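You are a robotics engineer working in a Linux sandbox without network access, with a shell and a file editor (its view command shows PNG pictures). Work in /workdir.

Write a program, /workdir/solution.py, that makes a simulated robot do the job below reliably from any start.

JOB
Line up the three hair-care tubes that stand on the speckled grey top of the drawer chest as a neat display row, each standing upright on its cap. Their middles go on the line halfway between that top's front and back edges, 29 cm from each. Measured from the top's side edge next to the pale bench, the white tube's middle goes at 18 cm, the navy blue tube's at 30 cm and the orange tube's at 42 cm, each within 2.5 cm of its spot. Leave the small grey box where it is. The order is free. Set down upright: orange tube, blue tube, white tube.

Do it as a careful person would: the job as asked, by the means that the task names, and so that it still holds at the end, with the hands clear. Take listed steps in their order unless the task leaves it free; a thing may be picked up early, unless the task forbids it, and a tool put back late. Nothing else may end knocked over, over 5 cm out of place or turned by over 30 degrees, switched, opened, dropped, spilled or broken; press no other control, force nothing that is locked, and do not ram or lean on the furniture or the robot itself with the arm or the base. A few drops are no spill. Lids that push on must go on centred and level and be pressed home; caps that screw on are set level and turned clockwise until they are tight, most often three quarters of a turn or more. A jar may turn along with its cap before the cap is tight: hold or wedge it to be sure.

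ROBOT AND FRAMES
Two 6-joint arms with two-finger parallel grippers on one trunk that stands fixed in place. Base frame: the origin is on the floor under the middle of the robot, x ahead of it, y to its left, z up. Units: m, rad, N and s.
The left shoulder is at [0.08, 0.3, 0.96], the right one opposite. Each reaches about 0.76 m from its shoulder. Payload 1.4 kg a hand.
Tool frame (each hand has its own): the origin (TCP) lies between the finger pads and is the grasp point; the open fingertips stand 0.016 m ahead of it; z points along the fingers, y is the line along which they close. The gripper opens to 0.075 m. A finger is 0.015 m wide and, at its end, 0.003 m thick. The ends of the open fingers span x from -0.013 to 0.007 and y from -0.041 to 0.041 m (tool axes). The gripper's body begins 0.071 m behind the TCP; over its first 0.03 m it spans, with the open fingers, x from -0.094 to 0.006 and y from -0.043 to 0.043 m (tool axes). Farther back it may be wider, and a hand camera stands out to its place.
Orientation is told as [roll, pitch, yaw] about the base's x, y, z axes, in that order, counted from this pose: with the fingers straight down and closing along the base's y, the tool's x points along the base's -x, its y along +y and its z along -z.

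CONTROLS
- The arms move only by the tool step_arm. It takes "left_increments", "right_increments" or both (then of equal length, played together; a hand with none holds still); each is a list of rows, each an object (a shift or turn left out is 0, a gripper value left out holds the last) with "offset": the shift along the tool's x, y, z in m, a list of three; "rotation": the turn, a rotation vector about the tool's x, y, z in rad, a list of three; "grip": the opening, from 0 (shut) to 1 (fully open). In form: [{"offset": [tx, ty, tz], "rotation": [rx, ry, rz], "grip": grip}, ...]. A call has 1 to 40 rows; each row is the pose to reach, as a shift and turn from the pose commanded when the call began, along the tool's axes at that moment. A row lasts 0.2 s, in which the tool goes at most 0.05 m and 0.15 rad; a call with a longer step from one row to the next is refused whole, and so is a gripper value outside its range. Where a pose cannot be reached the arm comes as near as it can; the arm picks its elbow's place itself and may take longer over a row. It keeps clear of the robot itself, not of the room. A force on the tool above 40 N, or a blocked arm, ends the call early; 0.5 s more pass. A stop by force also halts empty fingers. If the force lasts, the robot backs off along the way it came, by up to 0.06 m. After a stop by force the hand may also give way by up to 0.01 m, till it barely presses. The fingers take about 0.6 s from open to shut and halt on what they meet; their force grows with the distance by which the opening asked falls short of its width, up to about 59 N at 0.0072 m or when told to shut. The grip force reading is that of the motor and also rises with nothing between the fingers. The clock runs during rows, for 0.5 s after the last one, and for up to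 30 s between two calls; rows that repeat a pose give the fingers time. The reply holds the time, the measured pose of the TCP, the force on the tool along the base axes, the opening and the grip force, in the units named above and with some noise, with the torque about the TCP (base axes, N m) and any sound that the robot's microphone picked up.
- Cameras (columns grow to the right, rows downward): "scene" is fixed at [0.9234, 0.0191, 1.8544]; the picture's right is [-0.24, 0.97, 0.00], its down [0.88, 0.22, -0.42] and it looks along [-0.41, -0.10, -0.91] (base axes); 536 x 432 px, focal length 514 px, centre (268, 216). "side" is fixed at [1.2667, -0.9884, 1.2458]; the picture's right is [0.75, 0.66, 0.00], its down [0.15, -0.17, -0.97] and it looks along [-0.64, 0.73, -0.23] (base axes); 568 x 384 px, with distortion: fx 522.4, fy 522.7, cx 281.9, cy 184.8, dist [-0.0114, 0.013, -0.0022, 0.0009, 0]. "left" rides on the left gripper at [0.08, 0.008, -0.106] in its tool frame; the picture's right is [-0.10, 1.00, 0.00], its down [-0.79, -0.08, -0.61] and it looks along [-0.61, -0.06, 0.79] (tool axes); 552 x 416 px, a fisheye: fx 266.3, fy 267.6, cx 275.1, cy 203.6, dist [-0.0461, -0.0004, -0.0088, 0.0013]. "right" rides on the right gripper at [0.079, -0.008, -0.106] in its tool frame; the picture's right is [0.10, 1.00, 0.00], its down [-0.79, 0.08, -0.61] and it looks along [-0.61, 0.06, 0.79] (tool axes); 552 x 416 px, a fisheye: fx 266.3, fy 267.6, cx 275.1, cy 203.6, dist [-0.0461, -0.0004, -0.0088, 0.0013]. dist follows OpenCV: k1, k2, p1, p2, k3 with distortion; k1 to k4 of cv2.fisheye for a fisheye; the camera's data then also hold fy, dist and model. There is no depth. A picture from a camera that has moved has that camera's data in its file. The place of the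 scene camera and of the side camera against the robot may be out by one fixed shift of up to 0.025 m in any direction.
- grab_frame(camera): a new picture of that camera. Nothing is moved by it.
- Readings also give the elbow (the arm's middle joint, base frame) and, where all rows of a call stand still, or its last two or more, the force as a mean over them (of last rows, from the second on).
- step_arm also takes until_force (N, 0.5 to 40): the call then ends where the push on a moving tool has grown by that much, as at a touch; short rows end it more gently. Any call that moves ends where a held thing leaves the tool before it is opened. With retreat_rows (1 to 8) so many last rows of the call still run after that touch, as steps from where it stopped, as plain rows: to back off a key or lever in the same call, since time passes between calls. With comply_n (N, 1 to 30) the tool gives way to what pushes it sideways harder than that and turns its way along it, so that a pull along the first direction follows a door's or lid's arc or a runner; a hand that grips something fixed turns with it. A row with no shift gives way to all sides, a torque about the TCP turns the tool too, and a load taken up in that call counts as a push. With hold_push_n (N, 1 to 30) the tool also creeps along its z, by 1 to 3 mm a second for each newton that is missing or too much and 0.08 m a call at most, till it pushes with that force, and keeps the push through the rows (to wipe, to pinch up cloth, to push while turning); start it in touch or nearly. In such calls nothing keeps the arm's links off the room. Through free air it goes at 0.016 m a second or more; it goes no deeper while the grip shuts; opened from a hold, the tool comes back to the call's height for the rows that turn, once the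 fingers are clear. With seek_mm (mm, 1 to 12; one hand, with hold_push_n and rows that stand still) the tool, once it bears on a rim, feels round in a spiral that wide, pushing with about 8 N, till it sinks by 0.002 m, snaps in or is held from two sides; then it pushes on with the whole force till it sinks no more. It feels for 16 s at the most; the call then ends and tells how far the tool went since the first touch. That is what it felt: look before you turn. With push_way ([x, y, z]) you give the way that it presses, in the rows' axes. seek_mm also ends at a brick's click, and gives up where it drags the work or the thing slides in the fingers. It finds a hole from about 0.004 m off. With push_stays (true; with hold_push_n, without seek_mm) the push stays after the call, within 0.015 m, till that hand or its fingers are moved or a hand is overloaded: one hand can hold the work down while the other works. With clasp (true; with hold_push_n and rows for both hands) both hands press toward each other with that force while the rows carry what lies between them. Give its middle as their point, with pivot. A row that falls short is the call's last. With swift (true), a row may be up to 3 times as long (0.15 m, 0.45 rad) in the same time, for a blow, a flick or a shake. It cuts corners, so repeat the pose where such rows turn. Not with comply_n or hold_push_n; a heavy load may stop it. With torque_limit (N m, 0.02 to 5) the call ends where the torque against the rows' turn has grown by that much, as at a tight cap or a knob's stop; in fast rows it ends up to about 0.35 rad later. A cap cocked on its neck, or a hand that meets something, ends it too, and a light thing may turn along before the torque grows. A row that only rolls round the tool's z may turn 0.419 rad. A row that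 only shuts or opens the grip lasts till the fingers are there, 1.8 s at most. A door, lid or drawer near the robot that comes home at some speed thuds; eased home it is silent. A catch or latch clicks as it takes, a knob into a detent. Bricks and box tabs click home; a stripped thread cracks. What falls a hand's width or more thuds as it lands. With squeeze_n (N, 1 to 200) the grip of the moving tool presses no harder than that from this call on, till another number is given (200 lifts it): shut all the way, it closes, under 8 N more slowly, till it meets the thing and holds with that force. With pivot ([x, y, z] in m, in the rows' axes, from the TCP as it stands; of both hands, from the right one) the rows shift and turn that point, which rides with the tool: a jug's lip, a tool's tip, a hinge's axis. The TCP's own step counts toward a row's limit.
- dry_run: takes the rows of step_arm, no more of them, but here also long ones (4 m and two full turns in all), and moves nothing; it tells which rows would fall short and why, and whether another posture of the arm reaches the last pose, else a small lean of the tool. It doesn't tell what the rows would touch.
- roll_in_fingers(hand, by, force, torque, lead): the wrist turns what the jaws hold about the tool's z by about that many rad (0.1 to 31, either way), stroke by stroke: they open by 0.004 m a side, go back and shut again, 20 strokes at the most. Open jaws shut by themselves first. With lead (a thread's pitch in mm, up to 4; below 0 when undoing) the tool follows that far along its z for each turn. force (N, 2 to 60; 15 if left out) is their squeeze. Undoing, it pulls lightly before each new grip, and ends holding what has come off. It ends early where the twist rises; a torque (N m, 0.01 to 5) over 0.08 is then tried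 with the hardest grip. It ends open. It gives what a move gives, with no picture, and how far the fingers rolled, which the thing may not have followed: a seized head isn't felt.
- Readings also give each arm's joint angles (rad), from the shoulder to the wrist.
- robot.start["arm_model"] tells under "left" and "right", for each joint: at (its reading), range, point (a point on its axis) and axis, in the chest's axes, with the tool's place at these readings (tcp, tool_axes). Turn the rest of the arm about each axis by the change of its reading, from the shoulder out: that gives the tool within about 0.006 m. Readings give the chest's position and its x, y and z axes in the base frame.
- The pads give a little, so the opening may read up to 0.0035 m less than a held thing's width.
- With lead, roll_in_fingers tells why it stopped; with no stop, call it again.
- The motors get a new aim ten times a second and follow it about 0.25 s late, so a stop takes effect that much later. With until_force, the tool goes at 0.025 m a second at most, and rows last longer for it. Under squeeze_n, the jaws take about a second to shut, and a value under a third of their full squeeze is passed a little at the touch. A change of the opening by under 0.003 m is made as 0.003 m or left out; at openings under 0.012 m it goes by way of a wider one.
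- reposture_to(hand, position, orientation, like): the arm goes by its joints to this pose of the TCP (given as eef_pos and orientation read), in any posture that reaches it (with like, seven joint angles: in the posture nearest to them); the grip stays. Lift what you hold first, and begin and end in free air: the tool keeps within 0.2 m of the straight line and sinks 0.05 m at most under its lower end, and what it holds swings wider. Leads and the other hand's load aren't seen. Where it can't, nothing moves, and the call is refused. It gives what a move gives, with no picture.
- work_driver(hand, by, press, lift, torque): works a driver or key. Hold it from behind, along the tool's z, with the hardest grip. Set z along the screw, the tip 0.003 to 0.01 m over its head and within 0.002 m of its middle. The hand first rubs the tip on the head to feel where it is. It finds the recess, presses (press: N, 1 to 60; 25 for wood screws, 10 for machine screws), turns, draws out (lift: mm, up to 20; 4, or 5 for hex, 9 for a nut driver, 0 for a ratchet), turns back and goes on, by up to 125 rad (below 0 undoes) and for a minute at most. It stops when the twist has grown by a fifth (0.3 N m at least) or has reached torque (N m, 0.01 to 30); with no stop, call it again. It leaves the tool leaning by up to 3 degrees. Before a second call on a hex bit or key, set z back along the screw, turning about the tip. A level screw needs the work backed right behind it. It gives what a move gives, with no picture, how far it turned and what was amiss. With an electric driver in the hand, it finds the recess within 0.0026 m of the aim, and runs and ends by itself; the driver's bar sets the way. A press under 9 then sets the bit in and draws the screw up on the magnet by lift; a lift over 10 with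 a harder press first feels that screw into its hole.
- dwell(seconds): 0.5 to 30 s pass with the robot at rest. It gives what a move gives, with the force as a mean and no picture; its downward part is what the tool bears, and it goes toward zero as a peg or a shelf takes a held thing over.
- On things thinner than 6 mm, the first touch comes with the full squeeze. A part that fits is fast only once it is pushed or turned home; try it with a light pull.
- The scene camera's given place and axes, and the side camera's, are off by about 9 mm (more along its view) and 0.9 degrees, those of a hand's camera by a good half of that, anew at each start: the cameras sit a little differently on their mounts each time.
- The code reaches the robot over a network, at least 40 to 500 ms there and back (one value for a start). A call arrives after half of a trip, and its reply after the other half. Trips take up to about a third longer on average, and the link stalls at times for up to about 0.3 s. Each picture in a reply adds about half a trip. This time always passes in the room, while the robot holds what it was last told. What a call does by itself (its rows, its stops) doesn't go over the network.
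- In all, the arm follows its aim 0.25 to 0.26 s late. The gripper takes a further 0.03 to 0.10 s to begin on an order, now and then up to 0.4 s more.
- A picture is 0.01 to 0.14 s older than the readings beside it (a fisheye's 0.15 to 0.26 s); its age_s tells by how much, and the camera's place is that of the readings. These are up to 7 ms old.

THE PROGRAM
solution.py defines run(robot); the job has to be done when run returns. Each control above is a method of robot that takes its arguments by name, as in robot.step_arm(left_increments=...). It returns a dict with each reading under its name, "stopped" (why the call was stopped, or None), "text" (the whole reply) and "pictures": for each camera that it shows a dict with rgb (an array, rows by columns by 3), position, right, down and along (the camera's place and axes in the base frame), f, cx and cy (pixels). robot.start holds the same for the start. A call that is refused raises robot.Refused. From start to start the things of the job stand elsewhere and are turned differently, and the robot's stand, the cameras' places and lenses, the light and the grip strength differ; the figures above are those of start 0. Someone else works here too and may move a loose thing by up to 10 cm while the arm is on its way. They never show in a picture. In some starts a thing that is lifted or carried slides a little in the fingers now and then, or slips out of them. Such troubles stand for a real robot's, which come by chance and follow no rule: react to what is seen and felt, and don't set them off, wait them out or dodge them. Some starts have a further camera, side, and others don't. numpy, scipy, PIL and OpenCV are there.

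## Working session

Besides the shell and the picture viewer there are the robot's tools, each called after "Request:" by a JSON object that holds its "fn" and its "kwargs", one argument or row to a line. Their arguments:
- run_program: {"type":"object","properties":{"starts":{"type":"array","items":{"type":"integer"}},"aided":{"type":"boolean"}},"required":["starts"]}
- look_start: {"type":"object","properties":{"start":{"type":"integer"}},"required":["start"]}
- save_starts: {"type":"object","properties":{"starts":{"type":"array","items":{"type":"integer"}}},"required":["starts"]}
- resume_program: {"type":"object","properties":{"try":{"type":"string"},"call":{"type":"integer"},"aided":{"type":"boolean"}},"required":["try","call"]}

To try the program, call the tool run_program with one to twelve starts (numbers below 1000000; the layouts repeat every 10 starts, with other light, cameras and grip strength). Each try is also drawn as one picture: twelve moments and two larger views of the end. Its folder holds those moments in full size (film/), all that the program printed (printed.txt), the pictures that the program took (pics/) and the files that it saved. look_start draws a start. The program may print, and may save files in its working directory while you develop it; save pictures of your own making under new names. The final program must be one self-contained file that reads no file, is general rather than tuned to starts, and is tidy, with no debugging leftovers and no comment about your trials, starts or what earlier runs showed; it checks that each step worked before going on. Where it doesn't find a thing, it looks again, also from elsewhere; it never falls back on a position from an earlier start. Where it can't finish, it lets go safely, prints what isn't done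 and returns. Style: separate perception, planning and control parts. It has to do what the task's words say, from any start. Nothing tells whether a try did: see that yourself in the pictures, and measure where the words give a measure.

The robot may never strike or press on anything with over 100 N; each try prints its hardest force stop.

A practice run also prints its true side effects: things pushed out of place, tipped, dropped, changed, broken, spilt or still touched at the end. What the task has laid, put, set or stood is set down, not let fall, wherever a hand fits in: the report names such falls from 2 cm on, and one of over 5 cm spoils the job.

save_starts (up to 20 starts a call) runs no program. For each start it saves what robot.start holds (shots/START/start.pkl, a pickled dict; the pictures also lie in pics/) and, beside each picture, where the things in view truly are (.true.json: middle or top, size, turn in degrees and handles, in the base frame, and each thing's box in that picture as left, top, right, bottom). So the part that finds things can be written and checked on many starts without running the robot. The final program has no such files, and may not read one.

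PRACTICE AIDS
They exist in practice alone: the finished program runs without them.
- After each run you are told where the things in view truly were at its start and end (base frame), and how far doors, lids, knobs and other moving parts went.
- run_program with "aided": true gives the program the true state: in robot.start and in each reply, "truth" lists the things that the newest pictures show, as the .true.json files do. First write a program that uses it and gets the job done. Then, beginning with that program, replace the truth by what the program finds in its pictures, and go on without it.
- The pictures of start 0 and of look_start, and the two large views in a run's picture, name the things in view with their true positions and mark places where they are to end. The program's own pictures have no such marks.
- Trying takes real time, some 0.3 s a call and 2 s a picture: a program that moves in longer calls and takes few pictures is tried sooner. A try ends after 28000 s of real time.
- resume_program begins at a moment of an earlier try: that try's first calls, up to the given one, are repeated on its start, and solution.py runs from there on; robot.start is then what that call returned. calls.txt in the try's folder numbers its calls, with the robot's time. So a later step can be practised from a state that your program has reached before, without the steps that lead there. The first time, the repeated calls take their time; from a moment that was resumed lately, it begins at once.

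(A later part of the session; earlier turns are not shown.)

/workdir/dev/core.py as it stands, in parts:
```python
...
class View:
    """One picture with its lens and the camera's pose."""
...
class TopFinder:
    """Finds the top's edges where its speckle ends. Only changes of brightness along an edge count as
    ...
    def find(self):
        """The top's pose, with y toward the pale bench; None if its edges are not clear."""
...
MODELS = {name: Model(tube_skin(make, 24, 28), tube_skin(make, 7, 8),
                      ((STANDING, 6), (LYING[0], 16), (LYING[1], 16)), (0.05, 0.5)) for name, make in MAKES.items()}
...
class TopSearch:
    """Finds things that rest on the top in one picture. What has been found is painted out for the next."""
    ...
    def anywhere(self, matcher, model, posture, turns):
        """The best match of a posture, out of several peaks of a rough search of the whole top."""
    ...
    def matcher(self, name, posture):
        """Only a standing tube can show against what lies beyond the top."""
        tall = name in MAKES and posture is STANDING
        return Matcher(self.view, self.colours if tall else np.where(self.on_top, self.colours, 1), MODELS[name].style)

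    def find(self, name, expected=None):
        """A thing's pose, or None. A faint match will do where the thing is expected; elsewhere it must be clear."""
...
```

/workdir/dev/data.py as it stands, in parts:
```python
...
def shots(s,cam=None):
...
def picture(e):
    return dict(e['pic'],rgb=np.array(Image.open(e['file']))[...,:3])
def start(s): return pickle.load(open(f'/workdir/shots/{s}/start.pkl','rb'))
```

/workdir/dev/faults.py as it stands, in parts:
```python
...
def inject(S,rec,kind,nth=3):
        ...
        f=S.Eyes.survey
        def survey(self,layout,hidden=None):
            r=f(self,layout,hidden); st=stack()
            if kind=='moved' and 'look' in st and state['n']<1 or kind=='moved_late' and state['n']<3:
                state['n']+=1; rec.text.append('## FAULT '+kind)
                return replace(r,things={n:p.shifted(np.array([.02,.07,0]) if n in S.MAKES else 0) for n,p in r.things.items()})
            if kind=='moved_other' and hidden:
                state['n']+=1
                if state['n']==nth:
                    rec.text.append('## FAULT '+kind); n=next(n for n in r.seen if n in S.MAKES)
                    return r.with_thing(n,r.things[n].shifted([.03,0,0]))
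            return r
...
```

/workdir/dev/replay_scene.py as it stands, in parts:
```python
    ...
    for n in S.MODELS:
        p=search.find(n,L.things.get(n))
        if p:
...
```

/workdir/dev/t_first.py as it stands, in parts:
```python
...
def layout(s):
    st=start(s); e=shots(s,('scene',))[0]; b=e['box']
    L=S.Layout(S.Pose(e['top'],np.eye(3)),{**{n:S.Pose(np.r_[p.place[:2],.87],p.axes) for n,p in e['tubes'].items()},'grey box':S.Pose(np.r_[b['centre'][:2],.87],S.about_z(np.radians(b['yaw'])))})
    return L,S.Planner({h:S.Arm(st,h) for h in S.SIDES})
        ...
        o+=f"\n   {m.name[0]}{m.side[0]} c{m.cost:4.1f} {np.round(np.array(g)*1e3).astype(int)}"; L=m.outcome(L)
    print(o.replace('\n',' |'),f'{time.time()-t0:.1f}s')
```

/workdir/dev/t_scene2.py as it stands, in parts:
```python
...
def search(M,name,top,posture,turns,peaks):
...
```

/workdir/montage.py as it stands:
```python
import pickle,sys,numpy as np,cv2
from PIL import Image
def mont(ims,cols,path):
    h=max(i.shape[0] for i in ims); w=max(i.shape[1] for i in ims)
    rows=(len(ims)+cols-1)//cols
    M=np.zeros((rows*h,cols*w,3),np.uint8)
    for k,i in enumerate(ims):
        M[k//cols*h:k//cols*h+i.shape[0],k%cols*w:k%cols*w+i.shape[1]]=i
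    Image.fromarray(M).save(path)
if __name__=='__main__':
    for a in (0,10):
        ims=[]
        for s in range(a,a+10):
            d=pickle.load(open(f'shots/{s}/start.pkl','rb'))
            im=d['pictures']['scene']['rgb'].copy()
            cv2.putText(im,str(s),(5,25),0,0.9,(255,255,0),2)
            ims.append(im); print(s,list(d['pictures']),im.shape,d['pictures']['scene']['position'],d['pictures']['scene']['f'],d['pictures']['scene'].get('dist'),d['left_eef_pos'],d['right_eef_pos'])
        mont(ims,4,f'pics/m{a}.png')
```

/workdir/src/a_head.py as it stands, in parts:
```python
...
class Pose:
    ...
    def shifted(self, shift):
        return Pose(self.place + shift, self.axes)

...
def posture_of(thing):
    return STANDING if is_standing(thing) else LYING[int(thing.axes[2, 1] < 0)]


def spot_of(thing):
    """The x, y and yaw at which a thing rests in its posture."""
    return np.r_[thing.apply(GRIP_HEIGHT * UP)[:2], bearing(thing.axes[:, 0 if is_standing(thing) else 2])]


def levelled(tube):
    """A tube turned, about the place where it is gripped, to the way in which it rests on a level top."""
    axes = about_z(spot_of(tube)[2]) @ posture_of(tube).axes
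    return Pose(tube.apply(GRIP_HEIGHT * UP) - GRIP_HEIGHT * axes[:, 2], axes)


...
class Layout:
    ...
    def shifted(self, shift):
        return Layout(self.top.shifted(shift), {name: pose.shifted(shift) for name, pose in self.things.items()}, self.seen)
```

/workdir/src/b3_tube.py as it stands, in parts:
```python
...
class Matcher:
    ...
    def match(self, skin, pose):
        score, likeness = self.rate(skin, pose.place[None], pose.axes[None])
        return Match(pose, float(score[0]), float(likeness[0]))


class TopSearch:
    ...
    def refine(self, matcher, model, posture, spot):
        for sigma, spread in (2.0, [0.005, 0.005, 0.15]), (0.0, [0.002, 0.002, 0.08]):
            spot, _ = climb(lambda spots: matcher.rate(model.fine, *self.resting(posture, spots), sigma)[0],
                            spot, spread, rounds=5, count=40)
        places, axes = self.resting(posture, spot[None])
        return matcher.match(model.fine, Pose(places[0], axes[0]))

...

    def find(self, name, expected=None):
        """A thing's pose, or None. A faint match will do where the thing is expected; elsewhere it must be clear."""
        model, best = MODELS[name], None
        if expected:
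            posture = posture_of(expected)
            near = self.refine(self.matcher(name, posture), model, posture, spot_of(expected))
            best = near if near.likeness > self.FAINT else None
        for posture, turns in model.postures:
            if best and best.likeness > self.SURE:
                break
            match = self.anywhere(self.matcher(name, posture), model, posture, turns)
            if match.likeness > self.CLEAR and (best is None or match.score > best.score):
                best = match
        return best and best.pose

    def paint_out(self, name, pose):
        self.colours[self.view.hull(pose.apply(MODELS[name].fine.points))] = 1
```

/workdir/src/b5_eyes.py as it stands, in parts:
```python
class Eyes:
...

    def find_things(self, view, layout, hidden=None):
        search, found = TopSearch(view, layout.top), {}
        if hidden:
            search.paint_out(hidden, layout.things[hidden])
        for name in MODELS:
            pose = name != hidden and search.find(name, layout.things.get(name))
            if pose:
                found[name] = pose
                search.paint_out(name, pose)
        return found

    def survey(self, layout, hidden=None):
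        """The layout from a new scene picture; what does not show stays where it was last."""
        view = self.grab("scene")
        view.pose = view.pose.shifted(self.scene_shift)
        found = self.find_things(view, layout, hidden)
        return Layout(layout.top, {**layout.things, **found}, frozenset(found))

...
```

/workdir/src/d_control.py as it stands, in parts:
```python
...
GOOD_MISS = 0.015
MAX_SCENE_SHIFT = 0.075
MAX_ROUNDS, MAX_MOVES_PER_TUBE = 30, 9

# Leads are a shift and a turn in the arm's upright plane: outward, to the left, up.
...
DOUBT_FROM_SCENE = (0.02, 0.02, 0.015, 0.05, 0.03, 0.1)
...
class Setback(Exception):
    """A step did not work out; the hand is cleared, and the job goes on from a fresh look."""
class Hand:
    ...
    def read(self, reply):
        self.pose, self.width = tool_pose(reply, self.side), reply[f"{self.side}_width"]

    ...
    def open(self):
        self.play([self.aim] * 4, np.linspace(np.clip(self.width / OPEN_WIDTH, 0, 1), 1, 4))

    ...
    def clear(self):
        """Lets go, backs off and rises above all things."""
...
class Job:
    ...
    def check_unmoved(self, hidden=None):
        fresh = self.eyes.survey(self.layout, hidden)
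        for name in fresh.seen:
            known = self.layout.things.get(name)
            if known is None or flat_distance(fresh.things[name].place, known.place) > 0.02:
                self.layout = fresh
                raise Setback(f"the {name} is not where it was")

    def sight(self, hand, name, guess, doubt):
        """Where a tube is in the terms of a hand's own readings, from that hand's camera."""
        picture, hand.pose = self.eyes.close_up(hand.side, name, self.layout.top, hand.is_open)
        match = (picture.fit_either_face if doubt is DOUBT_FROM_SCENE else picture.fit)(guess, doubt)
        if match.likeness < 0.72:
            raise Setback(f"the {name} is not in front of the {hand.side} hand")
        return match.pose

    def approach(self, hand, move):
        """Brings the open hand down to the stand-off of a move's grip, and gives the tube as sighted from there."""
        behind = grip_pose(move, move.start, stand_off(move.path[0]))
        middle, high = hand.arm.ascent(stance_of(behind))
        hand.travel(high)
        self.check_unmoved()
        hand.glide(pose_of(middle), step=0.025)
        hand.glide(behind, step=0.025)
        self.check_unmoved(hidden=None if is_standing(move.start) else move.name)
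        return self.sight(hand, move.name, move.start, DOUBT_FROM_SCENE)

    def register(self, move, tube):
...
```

```bash
cd /workdir && awk '/FAULT/{f=1} f' runs/024_start20/trace.txt | grep -v "grab<" | cut -c1-200 | head -150
```

```text
## FAULT topple_90
 59   88.2 step_arm<bring<carry         l [0.541 0.146 0.957] [-56 -57  27] w74.9 f0 | n [520, 113, 10, 29, 67]
## Setback: the left hand was stopped: made up by the harness.
 60   90.5 step_arm<clear<step          l [0.452 0.204 0.996] [-56 -56  27] w74.9 f0 | n [453, 93, 29, 90, 124]
 61   92.4 step_arm<clear<step          l [0.45  0.206 1.028] [ -4 -70 -20] w74.9 f0 | n [398, 67, 28, 96, 120]
 62   94.2 step_arm<travel<clear        l [0.451 0.207 1.178] [ -3 -70 -22] w74.9 f0
   saw o[6, -118] n[-225, 50]L w[-111, -179] g[172, 8] top[623, 22]
 64   98.6 step_arm<travel<rest         l [0.336 0.302 1.186] [ -1 -70   0] w74.9 f0
   saw o[6, -118] n[-225, 50]L w[-111, -179] g[172, 8] top[623, 22]
   plan navy tube left [[384, 98, 894, -61, 15], [380, 105, 894, -86, 15], [377, 112, 894, -111, 15]] 3.3
 66  103.0 step_arm<travel<approach     l [0.377 0.118 1.18 ] [ -3 -70 -58] w74.9 f0
   saw o[6, -118] n[-225, 50]L w[-111, -179] g[172, 8] top[623, 22]
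 68  106.0 step_arm<approach<make       l [0.374 0.114 1.018] [ -1 -48 -60] w74.9 f0
 69  108.1 step_arm<approach<make       l [0.373 0.115 0.974] [ -1 -15 -61] w74.9 f0
   saw o[6, -118] n[-225, 50]?L w[-111, -179] g[172, 8] top[623, 22]
   fit q0.89 foot[395, 72, 27] d[-3, 0, -2] yaw122 tilt98
   fit q0.76 foot[396, 70, 25] d[-2, -2, -4] yaw122 tilt98
   in hand [-39, -8, -89] lead[0, 0, 8, 0, 0, 0]
 72  111.8 step_arm<take<make           l [0.374 0.108 0.946] [ -1 -16 -58] w74.9 f0
   fit q0.87 foot[396, 71, 26] d[1, -1, 1] yaw122 tilt97
   in hand [-45, -2, -61] lead[0, 0, 3, 0, 1, 0]
 74  113.9 step_arm<take<make           l [0.375 0.106 0.94 ] [ -1 -16 -58] w74.9 f0
 75  114.9 step_arm<settle<take         l [0.374 0.105 0.936] [  0 -16 -59] w74.9 f0
 76  116.5 step_arm<take<make           l [0.381 0.093 0.893] [  0 -16 -58] w74.9 f0
   fit q0.83 foot[397, 72, 28] d[1, 1, 3] yaw122 tilt97
   in hand [-61, 2, -6] lead[-1, 0, -2, 15, 3, 6]
 78  118.5 step_arm<take<make           l [0.379 0.095 0.892] [ -1 -15 -58] w74.9 f0
 79  121.1 step_arm<shut<take           l [0.38  0.096 0.891] [ -1 -15 -58] w45.2 f22 | n [396, 66, 28, 96, 118]
   saw o[6, -118] n[-225, 50]?L w[-111, -179] g[172, 8] top[623, 22]
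 81  125.3 step_arm<bring<drag          l [0.375 0.101 0.89 ] [ -1 -15 -83] w44.9 f23 | n [378, 66, 26, 95, 94]
   saw o[6, -118] n[-241, 54]?L w[-111, -179] g[172, 8] top[623, 22]
 83  128.9 step_arm<bring<drag          l [0.372 0.11  0.89 ] [  -1  -15 -109] w44.9 f23 | n [360, 76, 25, 94, 68]
 84  130.5 step_arm<open<let_go         l [0.372 0.111 0.89 ] [  -1  -15 -109] w74.9 f0 | n [360, 77, 28, 96, 68]
 85  132.3 step_arm<clear<make          l [0.38  0.13  0.956] [  -2  -14 -108] w74.9 f0
 86  134.7 step_arm<clear<make          l [0.381 0.131 1.002] [ -1 -47 -84] w74.9 f0
 87  136.6 step_arm<travel<clear        l [0.385 0.132 1.176] [ -5 -69 -64] w74.9 f0
   saw o[6, -118] n[-260, 58]L w[-111, -179] g[172, 8] top[623, 22]
 89  140.0 step_arm<travel<rest         l [0.336 0.302 1.185] [  0 -70  -1] w74.9 f0
   saw o[6, -118] n[-260, 58]L w[-111, -179] g[172, 8] top[623, 22]
   plan navy tube left [[396, 164, 894, 69, -27], [424, 152, 950, 50, 22], [451, 141, 960, 32, 70]] 3.4
 91  143.6 step_arm<travel<approach     l [0.41  0.198 1.179] [ -1 -69  23] w74.9 f0
   saw o[6, -118] n[-259, 58]L w[-111, -179] g[172, 8] top[623, 22]
 93  146.6 step_arm<approach<make       l [0.411 0.195 1.012] [ -1 -31  41] w74.9 f0
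 94  149.8 step_arm<approach<make       l [0.41  0.195 0.97 ] [ 0 27 68] w74.9 f0
   saw o[6, -117] n[-260, 58]?L w[-111, -179] g[172, 8] top[623, 22]
   fit q0.90 foot[366, 79, 30] d[3, -2, 1] yaw70 tilt97
   fit q0.79 foot[366, 79, 32] d[3, -2, 3] yaw70 tilt99
   in hand [-35, 1, -82] lead[0, 0, 8, 0, 0, 0]
 97  153.3 step_arm<take<make           l [0.405 0.184 0.94 ] [ 1 28 70] w74.9 f0
   fit q0.90 foot[367, 77, 31] d[1, -1, 2] yaw70 tilt99
   in hand [-23, 0, -53] lead[0, 0, 6, 0, -4, 0]
 99  155.5 step_arm<take<make           l [0.406 0.182 0.94 ] [ 0 29 69] w74.9 f0
100  156.4 step_arm<settle<take         l [0.405 0.18  0.933] [ 0 29 70] w74.9 f0
101  158.1 step_arm<take<make           l [0.398 0.162 0.894] [ 0 29 70] w74.9 f0
   fit q0.91 foot[369, 79, 33] d[2, 2, 4] yaw70 tilt99
   in hand [0, 1, -6] lead[-1, 0, -1, 1, 1, 9]
103  160.0 step_arm<take<make           l [0.398 0.162 0.894] [ 0 29 70] w74.9 f0
104  162.0 step_arm<shut<take           l [0.398 0.162 0.894] [ 1 29 70] w56.2 f21 | n [361, 77, 28, 96, 68]
   fit q0.91 foot[369, 79, 33] d[1, 0, 3] yaw70 tilt98
   in hand [1, 0, -5] lead[-1, 0, -1, 1, 1, 9]
106  164.5 step_arm<bring<carry         l [0.403 0.162 0.919] [-1 29 69] w56.2 f22 | n [368, 75, 45, 92, 68]
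   saw o[6, -118] n[-260, 58]?L w[-111, -179] g[172, 8] top[623, 22]
108  168.1 step_arm<bring<carry         l [0.417 0.157 0.947] [-2  5 60] w56.2 f21 | n [374, 84, 37, 68, 60]
   saw o[6, -118] n[-255, 64]?L w[-111, -179] g[172, 8] top[623, 22]
110  171.8 step_arm<bring<carry         l [0.43  0.152 0.971] [ -1 -18  52] w56.2 f21 | n [390, 102, 32, 45, 52]
   saw o[6, -118] n[-239, 82]?L w[-111, -179] g[172, 8] top[623, 22]
112  175.4 step_arm<bring<carry         l [0.444 0.144 0.974] [ -3 -42  43] w56.2 f21 | n [422, 122, 17, 21, 45]
   saw o[6, -118] n[-209, 104]?L w[-111, -179] g[172, 8] top[623, 22]
114  179.1 step_arm<bring<carry         l [0.458 0.14  0.974] [ -4 -66  34] w56.2 f21 | n [464, 143, 15, 3]
   fit q0.88 foot[469, 142, 14] d[10, 3, -1] lean[-3.6, 0.7]
   in hand [5, 0, 2] lead[2, 0, 17, 0, -60, 0]
116  181.4 step_arm<bring<carry         l [0.455 0.141 0.978] [ -2 -61  33] w56.2 f21 | n [454, 139, 19, 1]
117  182.7 step_arm<let_go<clear        l [0.456 0.141 0.969] [ -4 -62  35] w56.2 f21 | n [456, 137, 9, 2]
118  184.1 step_arm<let_go<clear        l [0.455 0.14  0.96 ] [ -2 -61  33] w56.2 f21 | n [453, 137, 0, 2]
119  187.5 step_arm<open<let_go         l [0.455 0.14  0.96 ] [ -2 -61  33] w74.9 f0 | n [452, 133, 0, 0]
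120  189.9 step_arm<clear<make          l [0.372 0.09  1.029] [ -1 -61  33] w74.9 f0
121  191.2 step_arm<clear<make          l [0.375 0.09  1.059] [  0 -66  17] w74.9 f0
122  192.8 step_arm<travel<clear        l [0.377 0.09  1.179] [ -1 -69   7] w74.9 f0
   saw o[6, -118] n[-170, 113] w[-111, -179] g[172, 8] top[623, 22]
   plan navy tube left [[452, 135, 960, -24, 70], [537, 78, 960, -25, 70], [623, 22, 960, -24, 70]] 3.6
124  196.0 step_arm<travel<approach     l [0.357 0.18  1.185] [ -2 -70 -22] w74.9 f0
   saw o[6, -118] n[-171, 113] w[-111, -179] g[172, 8] top[623, 22]
126  198.9 step_arm<approach<make       l [0.355 0.18  1.043] [ -2 -70 -22] w74.9 f0
127  200.0 step_arm<approach<make       l [0.354 0.179 1.009] [ -2 -70 -22] w74.9 f0
   saw o[6, -118] n[-171, 113] w[-111, -179] g[172, 8] top[623, 22]
   fit q0.96 foot[452, 129, -7] d[-1, -6, -7] lean[2.4, 2.6]
   fit q0.83 foot[454, 128, -7] d[2, -6, -7] lean[1.3, 2.0]
   in hand [111, -1, -54] lead[0, 0, 8, 0, 0, 0]
130  204.2 step_arm<take<make           l [0.414 0.151 0.972] [-10 -68 -15] w74.9 f0
   fit q0.95 foot[454, 129, -5] d[-1, -4, 2] lean[2.4, 1.8]
   in hand [48, 0, -15] lead[1, 0, 7, 0, -7, 0]
132  206.4 step_arm<take<make           l [0.418 0.149 0.972] [-10 -68 -15] w74.9 f0
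133  207.9 step_arm<take<make           l [0.456 0.132 0.955] [-10 -67 -16] w74.9 f0
   fit q0.96 foot[453, 128, -4] d[-5, -5, 1] lean[2.9, 2.0]
   in hand [3, -1, 3] lead[2, 0, 7, 0, -13, 0]
135  210.1 step_arm<take<make           l [0.458 0.13  0.96 ] [-10 -68 -16] w74.9 f0
136  211.1 step_arm<settle<take         l [0.459 0.13  0.96 ] [ -9 -68 -16] w74.9 f0
137  212.0 step_arm<settle<take         l [0.459 0.13  0.959] [ -9 -68 -16] w74.9 f0
138  214.6 step_arm<shut<take           l [0.459 0.13  0.958] [ -8 -68 -16] w44.5 f21 | n [451, 133, 0, 0]
   fit q0.96 foot[452, 128, -4] d[-6, -3, 0] lean[3.1, 1.9]
   in hand [-3, 0, -1] lead[0, 1, 0, 14, -2, 13]
140  217.7 step_arm<bring<carry         l [0.455 0.13  0.967] [ -9 -67 -16] w44.1 f23 | n [445, 132, 7, 1]
   saw o[6, -118] n[-170, 113]? w[-111, -179] g[172, 8] top[626, 20]
142  220.2 step_arm<bring<carry         l [0.498 0.104 0.972] [-10 -67 -15] w44.1 f23 | n [490, 107, 13, 1]
   saw o[6, -118] n[-128, 85]? w[-111, -179] g[172, 8] top[626, 20]
144  222.7 step_arm<bring<carry         l [0.543 0.073 0.972] [ -9 -68 -16] w44.1 f23 | n [536, 76, 12, 1]
   saw o[6, -118] n[-85, 56]? w[-111, -179] g[172, 8] top[626, 20]
146  225.2 step_arm<bring<carry         l [0.587 0.045 0.97 ] [-10 -68 -16] w44.1 f23 | n [580, 47, 10, 1]
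   saw o[6, -118] n[-43, 28]? w[-111, -179] g[172, 8] top[626, 20]
148  227.6 step_arm<bring<carry         l [0.629 0.018 0.971] [-10 -68 -15] w44.1 f23 | n [623, 20, 10, 1]
   fit q0.97 foot[617, 18, 7] d[-4, 4, -3] lean[6.2, 0.8]
   in hand [-3, 0, -2] lead[8, 0, 24, 0, -75, 0]
150  229.8 step_arm<bring<carry         l [0.63  0.016 0.968] [-12 -70 -13] w44.1 f23 | n [626, 17, 6, 3]
151  230.8 step_arm<settle<let_go       l [0.63  0.016 0.966] [-11 -71 -13] w44.1 f23 | n [627, 17, 4, 4]
152  231.8 step_arm<settle<let_go       l [0.63  0.017 0.966] [-10 -71 -14] w44.1 f23 | n [627, 18, 4, 3]
153  232.8 step_arm<settle<let_go       l [0.63  0.018 0.97 ] [-10 -71 -14] w44.1 f23 | n [626, 19, 8, 3]
154  234.2 step_arm<let_go<clear        l [0.628 0.018 0.965] [-11 -72 -13] w44.1 f23 | n [626, 18, 3, 4]
155  236.2 step_arm<let_go<clear        l [0.628 0.017 0.961] [-10 -72 -14] w44.1 f23 | n [625, 18, 1, 3]
156  238.1 step_arm<open<let_go         l [0.628 0.017 0.958] [ -9 -71 -15] w74.9 f0 | n [625, 18, 0, 0]
157  240.5 step_arm<clear<make          l [0.533 0.063 1.007] [ -9 -71 -15] w74.9 f0
158  241.6 step_arm<clear<make          l [0.531 0.062 1.032] [  0 -70 -23] w74.9 f0
159  243.6 step_arm<travel<clear        l [0.529 0.064 1.183] [ -2 -70 -22] w74.9 f0
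   saw o[6, -118] n[4, -4] w[-111, -179] g[172, 8] top[626, 20]
   plan white tube left [[514, -159, 960, -40, 70], [501, 81, 960, -26, 70], [626, 140, 960, -24, 70]] 4.3
161  246.9 step_arm<travel<approach     l [ 0.431 -0.089  1.185] [ -2 -70 -39] w74.9 f0
   saw o[6, -118] n[4, -4] w[-111, -179] g[172, 8] top[626, 20]
163  249.7 step_arm<approach<make       l [ 0.431 -0.09   1.049] [ -2 -70 -38] w74.9 f0
164  250.9 step_arm<approach<make       l [ 0.43  -0.091  1.016] [ -2 -70 -39] w74.9 f0
   saw o[6, -118] n[4, -4] w[-111, -179] g[172, 8] top[626, 20]
   fit q0.94 foot[508, -159, -3] d[-6, 0, -3] lean[2.3, 3.1]
   fit q0.93 foot[508, -159, -3] d[-7, 0, -3] lean[2.4, 3.0]
   in hand [104, 4, -57] lead[0, 0, 8, 0, 0, 0]
167  255.3 step_arm<take<make           l [ 0.474 -0.126  0.981] [-12 -69 -30] w74.9 f0
   fit q0.95 foot[511, -160, -2] d[-1, -6, 1] lean[2.9, 2.9]
   in hand [51, 4, -21] lead[2, 0, 5, 0, -4, 0]
169  257.4 step_arm<take<make           l [ 0.481 -0.13   0.981] [-14 -69 -28] w74.9 f0
170  258.4 step_arm<settle<take         l [ 0.482 -0.129  0.976] [-12 -69 -29] w74.9 f0
171  260.0 step_arm<take<make           l [ 0.512 -0.158  0.961] [-13 -69 -28] w74.9 f0
   fit q0.94 foot[510, -157, 0] d[-6, -2, 2] lean[2.8, 1.8]
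   in hand [-1, 3, 1] lead[2, 3, -3, 9, 3, 8]
173  262.1 step_arm<take<make           l [ 0.513 -0.158  0.962] [-11 -69 -30] w74.9 f0
174  263.0 step_arm<settle<take         l [ 0.512 -0.155  0.959] [-10 -68 -31] w74.9 f0
175  266.1 step_arm<shut<take           l [ 0.513 -0.154  0.958] [ -8 -68 -32] w36.3 f21 | w [511, -157, 0, 0]
   fit q0.94 foot[511, -157, 2] d[-3, -2, 2] lean[2.1, 2.6]
   in hand [0, 0, 6] lead[1, 6, -4, 17, 11, 13]
177  268.6 step_arm<bring<carry         l [ 0.51  -0.154  0.961] [ -9 -67 -32] w36.3 f22 | w [507, -156, 0, 1]
178  269.6 step_arm<settle<carry        l [ 0.513 -0.154  0.971] [ -9 -68 -32] w36.3 f22 | w [509, -157, 10, 1]
   saw o[6, -118] n[4, -4] w[-111, -179]? g[172, 8] top[623, 25]
180  272.3 step_arm<bring<carry         l [ 0.512 -0.094  0.978] [-10 -68 -28] w36.3 f21 | w [509, -98, 19, 0]
   saw o[6, -118] n[4, -4] w[-115, -119]? g[172, 8] top[623, 25]
```

```bash
cd /workdir && awk '/FAULT/{f=1} f' runs/024_start25/trace.txt | cut -c1-200 | head -120
```

```text
## FAULT topple_0
 27   39.0 step_arm<bring<carry         l [0.467 0.02  0.95 ] [  1 -46  -8] w75.1 f0 | o [496, 113, 29, 97, -6]
## Setback: the left hand was stopped: made up by the harness.
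 28   41.2 step_arm<clear<step          l [0.387 0.03  1.032] [  1 -45  -8] w75.1 f0
 29   42.3 step_arm<clear<step          l [0.387 0.029 1.064] [ -1 -59  -6] w75.1 f0
 30   43.8 step_arm<travel<clear        l [0.389 0.03  1.179] [ -2 -69  -6] w75.1 f0
 31   43.8 grab<survey<look             scene
   saw o[11, 74] n[-171, 128] w[-178, -143] g[102, 50] top[626, 29]
   plan orange tube right [[637, 103, 960, 24, 70], [600, 89, 960, 68, 70], [626, -91, 960, 64, 70]] 11.7
 32   63.4 step_arm<travel<rest         l [0.337 0.298 1.18 ] [ -2 -70   2] w75.1 f0
 33   66.1 step_arm<travel<approach     r [0.5   0.028 1.184] [  1 -70  23] w75.1 f0
 34   66.1 grab<survey<check_unmoved    scene
   saw o[11, 74] n[-171, 128] w[-178, -143] g[103, 50] top[626, 29]
 35   68.4 step_arm<approach<make       r [0.53  0.054 1.051] [  1 -70  23] w75.1 f0
 36   69.4 step_arm<approach<make       r [0.539 0.059 1.015] [  1 -70  23] w75.1 f0
 37   69.4 grab<survey<check_unmoved    scene
   saw o[11, 74] n[-171, 128] w[-178, -143] g[103, 51] top[626, 29]
 38   69.4 grab<close_up<sight          right
   fit q0.69 foot[628, 53, -51] d[-9, -50, -51] lean[-3.4, 5.8]
   fit q0.71 foot[618, 49, -45] d[-19, -54, -45] lean[-3.6, 5.5]
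## Setback: the orange tube is not in front of the right hand.
 39   72.1 step_arm<clear<step          r [0.531 0.052 1.03 ] [  0 -69  24] w75.1 f0
 40   73.7 step_arm<travel<clear        r [0.503 0.031 1.173] [  0 -69  24] w75.1 f0
 41   73.7 grab<survey<look             scene
   saw o[11, 74] n[-171, 128] w[-178, -142] g[102, 50] top[626, 29]
   plan orange tube right [[637, 103, 960, 24, 70], [600, 89, 960, 68, 70], [626, -91, 960, 64, 70]] 11.7
 42   91.6 step_arm<travel<approach     r [0.503 0.031 1.175] [  0 -69  24] w75.1 f0
 43   91.6 grab<survey<check_unmoved    scene
   saw o[11, 74] n[-171, 128] w[-178, -143] g[103, 51] top[626, 29]
 44   93.9 step_arm<approach<make       r [0.528 0.053 1.049] [  1 -70  23] w75.1 f0
 45   94.8 step_arm<approach<make       r [0.536 0.06  1.015] [  1 -70  23] w75.1 f0
 46   94.8 grab<survey<check_unmoved    scene
   saw o[11, 74] n[-171, 128] w[-178, -143] g[102, 51] top[626, 29]
 47   94.8 grab<close_up<sight          right
   fit q0.71 foot[642, 57, -58] d[6, -46, -58] lean[-3.1, 7.1]
   fit q0.75 foot[632, 54, -51] d[-4, -49, -51] lean[-4.0, 6.8]
   in hand [84, -32, -107] lead[0, 0, 8, 0, 0, 0]
 48   98.7 step_arm<take<make           r [0.582 0.049 0.931] [-21 -69  44] w75.1 f0
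 49   98.7 grab<close_up<sight          right
   fit q0.73 foot[603, 88, -69] d[-23, 23, -17] lean[-1.8, 2.2]
   in hand [34, 32, -40] lead[2, 0, 5, 0, -4, 0]
 50  101.1 step_arm<take<make           r [0.567 0.073 0.924] [-10 -72  33] w75.1 f0
 51  102.1 step_arm<settle<take         r [0.566 0.074 0.924] [-10 -72  33] w75.1 f0
 52  103.0 step_arm<settle<take         r [0.565 0.075 0.925] [-10 -72  34] w75.1 f0
 53  104.0 step_arm<settle<take         r [0.565 0.075 0.924] [-10 -72  34] w75.1 f0
 54  105.4 step_arm<take<make           r [0.593 0.104 0.924] [ -6 -72  31] w75.1 f0
 55  105.4 grab<close_up<sight          right
   fit q0.84 foot[606, 86, -71] d[6, -6, -2] lean[-0.2, 0.5]
   in hand [4, -21, -34] lead[-7, 9, -51, 28, 70, 3]
 56  107.0 step_arm<take<make           r [0.598 0.106 0.922] [  6 -72  21] w75.1 f0
 57  108.1 step_arm<settle<take         r [0.6   0.104 0.92 ] [  6 -72  20] w75.1 f0
 58  109.1 step_arm<settle<take         r [0.602 0.103 0.919] [  7 -71  19] w75.1 f0
 59  110.0 step_arm<settle<take         r [0.603 0.101 0.919] [  6 -71  19] w75.1 f0
 60  114.2 step_arm<shut<take           r [0.603 0.099 0.918] [  6 -71  18] w0.0 f9
## Setback: the fingers missed the orange tube.
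 61  116.2 step_arm<open<let_go         r [0.603 0.099 0.918] [  6 -71  18] w75.1 f0
 62  118.3 step_arm<clear<step          r [0.532 0.027 0.928] [-13 -74  31] w75.1 f0
 63  119.3 step_arm<clear<step          r [0.501 0.007 0.904] [-14 -60  32] w75.1 f0
## Setback: the right hand did not get where it was sent.
 64  120.5 step_arm<clear<step          r [0.501 0.014 0.978] [  1 -68  20] w75.1 f0
 65  122.5 step_arm<travel<clear        r [0.497 0.007 1.196] [  3 -72  17] w75.1 f0
 66  123.2 step_arm<travel<clear        r [0.5   0.008 1.185] [  0 -70  20] w75.1 f0
 67  123.2 grab<survey<look             scene
   saw o[11, 74] n[-171, 128] w[-178, -142] g[102, 50] top[615, -9]
   plan orange tube right [[626, 65, 960, 24, 70], [589, 101, 960, 69, 70], [615, -129, 960, 64, 70]] 7.1
 68  126.0 step_arm<travel<approach     r [0.511 0.013 1.184] [  0 -70  25] w75.1 f0
 69  126.0 grab<survey<check_unmoved    scene
   saw o[11, 74] n[-171, 128] w[-178, -143] g[102, 50] top[615, -9]
 70  128.3 step_arm<approach<make       r [0.522 0.02  1.052] [  0 -70  24] w75.1 f0
 71  129.2 step_arm<approach<make       r [0.525 0.021 1.015] [  0 -70  24] w75.1 f0
 72  129.2 grab<survey<check_unmoved    scene
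   saw o[11, 74] n[-171, 128] w[-178, -143] g[102, 51] top[615, -9]
 73  129.2 grab<close_up<sight          right
   fit q0.84 foot[603, 48, -54] d[-23, -17, -54] lean[-1.3, -1.9]
   fit q0.85 foot[609, 46, -55] d[-17, -19, -55] lean[-1.6, 1.5]
   in hand [86, -8, -110] lead[0, 0, 8, 0, 0, 0]
 74  133.1 step_arm<take<make           r [0.561 0.028 0.927] [ -6 -70  30] w75.1 f0
 75  133.1 grab<close_up<sight          right
   fit q0.67 foot[576, 80, -64] d[-31, 32, -9] lean[-0.7, -0.8]
## Setback: the orange tube is not in front of the right hand.
 76  135.4 step_arm<clear<step          r [0.509 0.004 0.943] [ -7 -70  31] w75.1 f0
 77  136.4 step_arm<clear<step          r [0.508 0.003 0.988] [ -3 -70  27] w75.1 f0
 78  138.2 step_arm<travel<clear        r [0.508 0.005 1.184] [ -2 -70  26] w75.1 f0
 79  138.2 grab<survey<look             scene
   saw o[11, 74] n[-171, 128] w[-178, -142] g[102, 51] top[595, -26]
   plan orange tube right [[607, 49, 960, 24, 70], [570, 84, 960, 69, 70], [596, -146, 960, 72, 70]] 6.2
 80  141.7 step_arm<travel<approach     r [0.508 0.004 1.184] [ -2 -70  26] w75.1 f0
 81  141.7 grab<survey<check_unmoved    scene
   saw o[11, 74] n[-171, 128] w[-178, -143] g[103, 51] top[595, -26]
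 82  143.8 step_arm<approach<make       r [0.507 0.002 1.048] [ -2 -70  26] w75.1 f0
 83  144.8 step_arm<approach<make       r [5.050e-01 1.000e-03 1.015e+00] [ -2 -70  26] w75.1 f0
 84  144.8 grab<survey<check_unmoved    scene
   saw o[11, 74] n[-171, 128] w[-178, -142] g[103, 50] top[595, -26]
 85  144.8 grab<close_up<sight          right
   fit q0.93 foot[543, 42, -47] d[-64, -7, -47] lean[-0.2, 1.4]
   fit q0.93 foot[544, 42, -45] d[-62, -7, -45] lean[-0.4, 2.4]
   in hand [54, 25, -100] lead[0, 0, 8, 0, 0, 0]
## Setback: the cameras disagree about the orange tube.
 86  147.3 step_arm<clear<step          r [0.507 0.002 1.034] [ -2 -69  26] w75.1 f0
 87  148.9 step_arm<travel<clear        r [5.050e-01 1.000e-03 1.186e+00] [ -2 -70  26] w75.1 f0
 88  148.9 grab<survey<look             scene
   saw o[11, 74] n[-171, 128] w[-178, -143] g[102, 50] top[595, -26]
   plan orange tube right [[607, 49, 960, 24, 70], [570, 84, 960, 69, 70], [596, -146, 960, 72, 70]] 6.2
 89  151.5 step_arm<travel<approach     r [5.060e-01 1.000e-03 1.185e+00] [ -2 -70  26] w75.1 f0
 90  151.5 grab<survey<check_unmoved    scene
   saw o[11, 74] n[-171, 128] w[-178, -142] g[102, 50] top[595, -26]
 91  153.8 step_arm<approach<make       r [0.507 0.003 1.05 ] [ -2 -70  26] w75.1 f0
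 92  154.8 step_arm<approach<make       r [5.050e-01 1.000e-03 1.015e+00] [ -1 -70  25] w75.1 f0
 93  154.8 grab<survey<check_unmoved    scene
   saw o[11, 74] n[-171, 128] w[-178, -142] g[102, 50] top[595, -26]
 94  154.8 grab<close_up<sight          right
   fit q0.92 foot[537, 37, -43] d[-70, -12, -43] lean[0.1, 1.3]
   fit q0.94 foot[555, 53, -51] d[-52, 5, -51] lean[-0.8, 0.1]
   in hand [65, 28, -106] lead[0, 0, 8, 0, 0, 0]
## Setback: the cameras disagree about the orange tube.
 95  157.4 step_arm<clear<step          r [5.060e-01 1.000e-03 1.033e+00] [ -2 -69  26] w75.1 f0
 96  159.2 step_arm<travel<clear        r [0.508 0.004 1.183] [ -2 -70  26] w75.1 f0
 97  159.2 grab<survey<look             scene
   saw o[11, 74] n[-171, 128] w[-178, -142] g[102, 50] top[595, -26]
   plan orange tube right [[607, 49, 960, 24, 70], [570, 84, 960, 69, 70], [596, -146, 960, 72, 70]] 6.2
```

View /workdir/runs/024_start25/film.png

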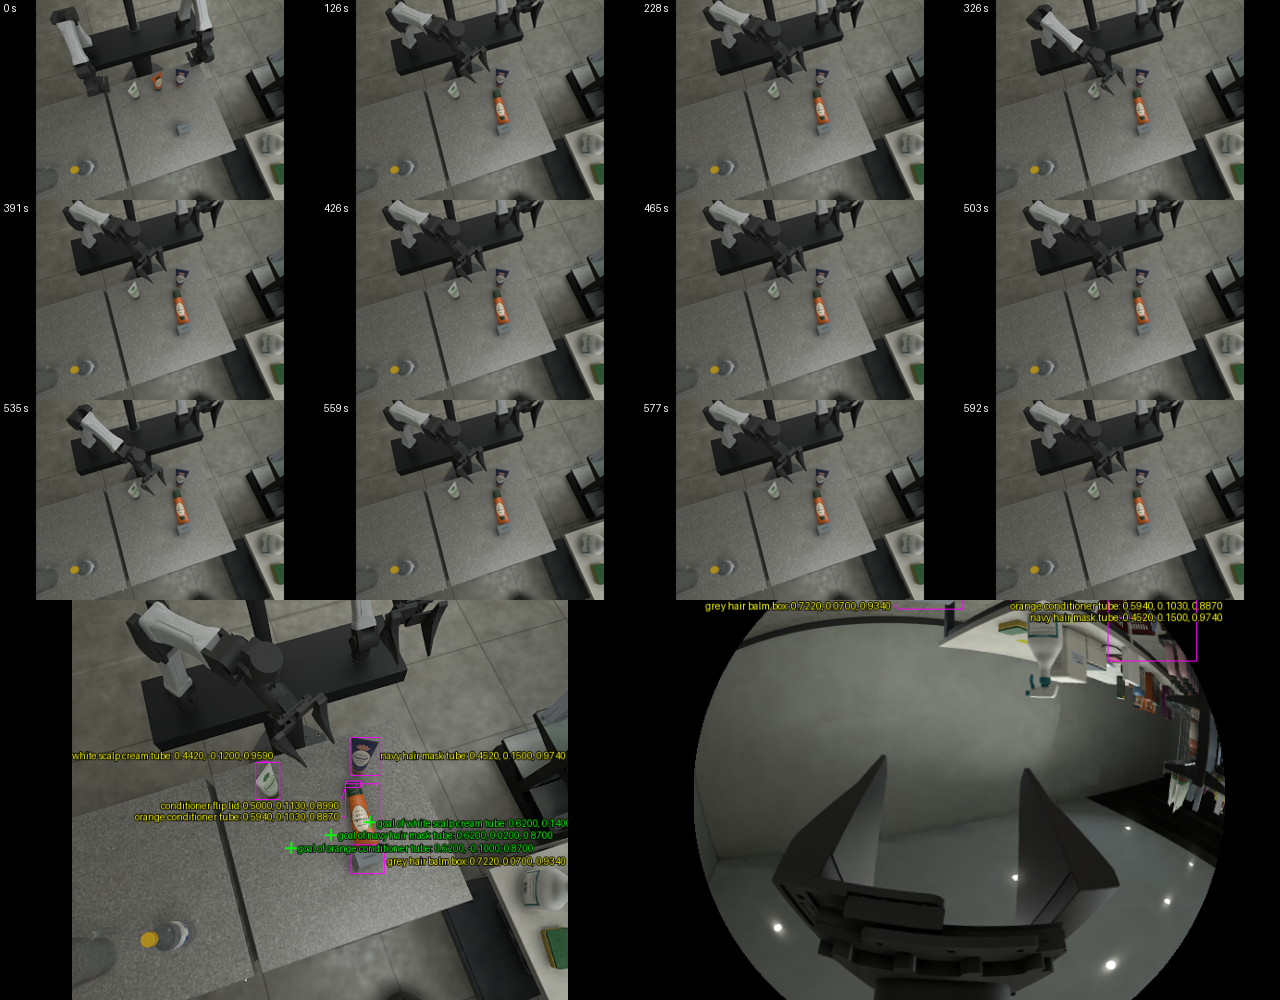

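```bash
cd /workdir/dev && cat > t_post.py <<'E'
from data import *
import time
def scores(e):
    v=S.View(picture(e)); return v
d=sys.argv[1]; E=shots(d,('scene',)); v=S.View(picture(E[0])); top=S.TopFinder(v).find(); shift=(S.TOP_HEIGHT-top.place[2])*S.UP; top=top.shifted(shift)
for e in E:
    if e['n'] not in map(int,sys.argv[2:]): continue
    v=S.View(picture(e)); v.pose=v.pose.shifted(shift); search=S.TopSearch(v,top)
    for n in S.MAKES:
        t0=time.time(); o=f"{e['n']} {n} true {((e['tubes'][n].place-e['top'])[:2]*1e3).round()} tilt {np.degrees(e['tubes'][n].tilt):.0f}:"
        for po,tu in S.MODELS[n].postures:
            m=search.anywhere(search.matcher(n,po),S.MODELS[n],po,tu); o+=f" | {((m.pose.place-top.place)[:2]*1e3).round()} s{m.score:.1f} q{m.likeness:.2f}"
        print(o,f'{time.time()-t0:.1f}s')
E
python t_post.py ../runs/024_start25 8 31; python t_post.py ../runs/024_start20 8 65 90
cat ../runs/01[0-8]*/trace.txt | grep -o "fit q[0-9.]* foot\[[-0-9]*, [-0-9]*, [-0-9]*\]" | python -c "
import sys,re,numpy as np
R=np.array([[float(x) for x in re.findall(r'-?[0-9.]+',l)] for l in sys.stdin]); print(len(R),np.percentile(R[:,3],[0,.1,1,5,50,95,99,100]),np.percentile(R[:,0],[0,.1,1,5,50]))"
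```

```text
31 orange tube true [-124.   93.] tilt 97: | [11. 74.] s7.8 q0.77 | [-127.   91.] s23.4 q0.89 | [-126.   92.] s26.3 q0.92 1.4s
31 navy tube true [-168.  130.] tilt 0: | [-171.  128.] s12.7 q0.86 | [-46.  78.] s1.9 q0.49 | [-65. 122.] s2.0 q0.47 2.0s
31 white tube true [-178. -140.] tilt 0: | [-178. -143.] s6.3 q0.82 | [-63.  85.] s2.6 q0.54 | [-64.  83.] s1.8 q0.48 2.0s
65 orange tube true [   6. -118.] tilt 0: | [   6. -118.] s14.8 q0.84 | [-139. -210.] s3.3 q0.48 | [ 45. -64.] s3.0 q0.46 2.0s
65 navy tube true [-222.   47.] tilt 96: | [-259.  185.] s2.1 q0.45 | [-224.   49.] s12.2 q0.74 | [-225.   49.] s6.2 q0.59 2.0s
65 white tube true [-110. -178.] tilt 0: | [-111. -179.] s14.1 q0.90 | [ -81. -138.] s3.5 q0.56 | [  -1. -171.] s3.3 q0.54 2.1s
90 orange tube true [   6. -118.] tilt 0: | [   7. -118.] s14.8 q0.84 | [-139. -210.] s3.4 q0.48 | [ 45. -63.] s3.1 q0.47 2.0s
90 navy tube true [-260.   57.] tilt 96: | [-172.  218.] s3.7 q0.57 | [-260.   59.] s23.1 q0.85 | [-260.   60.] s11.5 q0.68 2.0s
90 white tube true [-110. -178.] tilt 0: | [-111. -179.] s14.1 q0.90 | [ -81. -138.] s3.3 q0.55 | [  -1. -171.] s3.2 q0.54 2.0s
534 [-27.    -21.137 -13.     -6.      9.     32.     38.67   49.   ] [0.62    0.63599 0.72    0.7865  0.92   ]
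```

```bash
cd /workdir && python - <<'E'
def edit(p,*pairs):
    s=open(p).read()
    for a,b in pairs:
        assert s.count(a)==1,a
        s=s.replace(a,b)
    open(p,'w').write(s)
s=open('src/b3_tube.py').read()
a=s.index("    def find(self, name, expected"); b=s.index("    def paint_out")
s=s[:a]+'''    def find(self, name, expected, quick):
        """A thing's pose, or None. A faint match will do where the thing is expected; elsewhere it must be clear.
        Only a quick search stops at the expected place, as a lying tube can pass for a standing one."""
        model, matches = MODELS[name], []
        if expected:
            posture = posture_of(expected)
            near = self.refine(self.matcher(name, posture), model, posture, spot_of(expected))
            if quick and near.likeness > self.SURE:
                return near.pose
            matches = [near] if near.likeness > self.FAINT else []
        others = (self.anywhere(self.matcher(name, posture), model, posture, turns) for posture, turns in model.postures)
        matches += [match for match in others if match.likeness > self.CLEAR]
        return max(matches, key=lambda match: match.score).pose if matches else None

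'''+s[b:]
open('src/b3_tube.py','w').write(s)
edit('src/b5_eyes.py',
("def find_things(self, view, layout, hidden=None):","def find_things(self, view, layout, hidden=None, quick=False):"),
("search.find(name, layout.things.get(name))","search.find(name, layout.things.get(name), quick)"),
("def survey(self, layout, hidden=None):","def survey(self, layout, hidden=None, quick=False):"),
("self.find_things(view, layout, hidden)","self.find_things(view, layout, hidden, quick)"))
edit('src/d_control.py',
("self.eyes.survey(self.layout, hidden)","self.eyes.survey(self.layout, hidden, quick=True)"),
("MAX_SCENE_SHIFT = 0.075\n","MAX_SCENE_SHIFT = 0.075\nHEIGHT_ERROR = (-0.035, 0.065)      # between a tube's sighted and true height: the arm sags more than it reads\n"),
("""        return self.sight(hand, move.name, move.start, DOUBT_FROM_SCENE)
""","""        tube = self.sight(hand, move.name, move.start, DOUBT_FROM_SCENE)
        if not HEIGHT_ERROR[0] < levelled(tube).place[2] - move.start.place[2] < HEIGHT_ERROR[1]:
            raise Setback(f"what the {hand.side} hand sees as the {move.name} does not rest on the top")
        return tube
"""))
s=open('dev/faults.py').read().replace("hidden=None)","hidden=None,quick=False)").replace("f(self,layout,hidden)","f(self,layout,hidden,quick)"); open('dev/faults.py','w').write(s)
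s=open('dev/replay_scene.py').read().replace("L.things.get(n))","L.things.get(n),False)"); open('dev/replay_scene.py','w').write(s)
E
./build.sh; cat dev/t_starts.py dev/t_track.py
```

```text
from data import *
import json,time
last={}
m0=S.Matcher.match
def match(self,skin,pose):
    m=m0(self,skin,pose); last[id(pose)]=m; return m
S.Matcher.match=match
ev0=S.TopFinder.evidence
def ev(self,t):
    r=ev0(self,t); self.ev=r[0]; return r
S.TopFinder.evidence=ev
R=[]
for s in map(int,sys.argv[1:]):
    st=start(s); T={t['name']:t for t in json.load(open(f'/workdir/shots/{s}/pics/000_scene.true.json'))['things']}
    v=S.View(st['pictures']['scene']); F=S.TopFinder(v); top=F.find()
    if top is None: print(s,'NO TOP',F.ev); continue
    tt=np.array(T['supply chest worktop']['top']); o=''; search=S.TopSearch(v,top); yaw=np.degrees(S.bearing(top.axes[:,0]))
    L=S.Layout(top,{}); errs=[]
    for n in S.MODELS:
        p=search.find(n); t=next((t for k,t in T.items() if (k.startswith(n.split()[0]) and k.endswith('tube')) or (n=='grey box' and 'balm box' in k)),None)
        if p is None: o+=f' {n}:none' + ('' if t else '(unseen)'); continue
        search.paint_out(n,p); q=last[id(p)].likeness
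        if t is None:
            if n!='grey box': o+=f' {n}: found but not listed q{q:.2f}'
            continue
        if n=='grey box':
            e=np.linalg.norm((p.place-top.place-(t['centre']-tt))[:2])*1e3
            if e>15: o+=f' box e{e:.0f}'
            continue
        e=np.linalg.norm(((L.spot(n)-p.place)-(tt+[0,.3-S.SPOT_FROM_BENCH_EDGE[n],0]-t['centre']))[:2])*1e3; errs.append(e)
        if e>7 or q<.7 or not S.is_standing(p): o+=f" {n} e{e:.0f} q{q:.2f}{'' if S.is_standing(p) else ' LYING'}"
    m=min(F.ev[::2].sum(),F.ev[1::2].sum())
    R.append((max(errs),m,np.linalg.norm((top.place-tt)[:2])*1e3,abs(top.place[2]-tt[2])*1e3,abs(yaw)))
    if o or m<.85: print(s,o,'ev',F.ev.round(2),'top',((top.place-tt)*1e3).round(),f'{yaw:.1f}')
print('err, evidence, xy, z, yaw'); print(np.percentile(R,[0,50,90,100],axis=0))
from data import *
import time,os
cache='dev/tops2.pkl'
tops=pickle.load(open(cache,'rb')) if os.path.exists(cache) else {}
every=int(os.environ.get('EVERY',1))
R=[]; last={}
m0=S.Matcher.match
def match(self,skin,pose):
    m=m0(self,skin,pose); last[id(pose)]=m; return m
S.Matcher.match=match
for d in sorted(sum((glob.glob(a) for a in sys.argv[1:]),[])):
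  E=shots(d,('scene',)); T=0; s=d.split('/')[-1]
  if s not in tops:
      t=S.TopFinder(S.View(picture(E[0]))).find(); tops[s]=(t.place,t.axes)
      pickle.dump({**(pickle.load(open(cache,'rb')) if os.path.exists(cache) else {}),**tops},open(cache,'wb'))
  top=S.Pose(*tops[s]); O=''
  for k,e in list(enumerate(E))[::every]:
    v=S.View(picture(e)); t=time.time(); b=e['box']
    true={n:top@p.shifted(-e['top']) for n,p in {**e['tubes'],'grey box':S.Pose(np.array(b['centre'])-[0,0,.064],S.about_z(np.radians(b['yaw'])))}.items()}
    held=[n for n in e['tubes'] if any(np.linalg.norm(hp(e['reading'],h).place-e['tubes'][n].apply([0,0,.09]))<.035 for h in S.SIDES)]
    search=S.TopSearch(v,top); o=''
    for n in held: search.paint_out(n,true[n])
    for n in S.MODELS:
        if n in held: continue
        p=search.find(n,None if k==0 else true[n].shifted([.004,-.004,0]))
        if p is None: o+=f' {n[0]}:none'; continue
        m=last[id(p)]; err=S.flat_distance(p.place,true[n].place)*1e3
        search.paint_out(n,p)
        R.append((list(S.MODELS).index(n),err,m.likeness))
        if err>(7 if n!='grey box' else 12) or m.likeness<.6 or not S.is_standing(p): o+=f" {n[0]} e{err:.0f} q{m.likeness:.2f}{'' if S.is_standing(p) else ' LYING'};"
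    T+=time.time()-t
    if o: O+=f" [{e['n']}{o}]"
  if O: print(s,O)
R=np.array(R)
for c in range(4): r=R[R[:,0]==c]; print(c,len(r),np.percentile(r[:,1],[50,90,100]),np.percentile(r[:,2],[0,10,50]))
```

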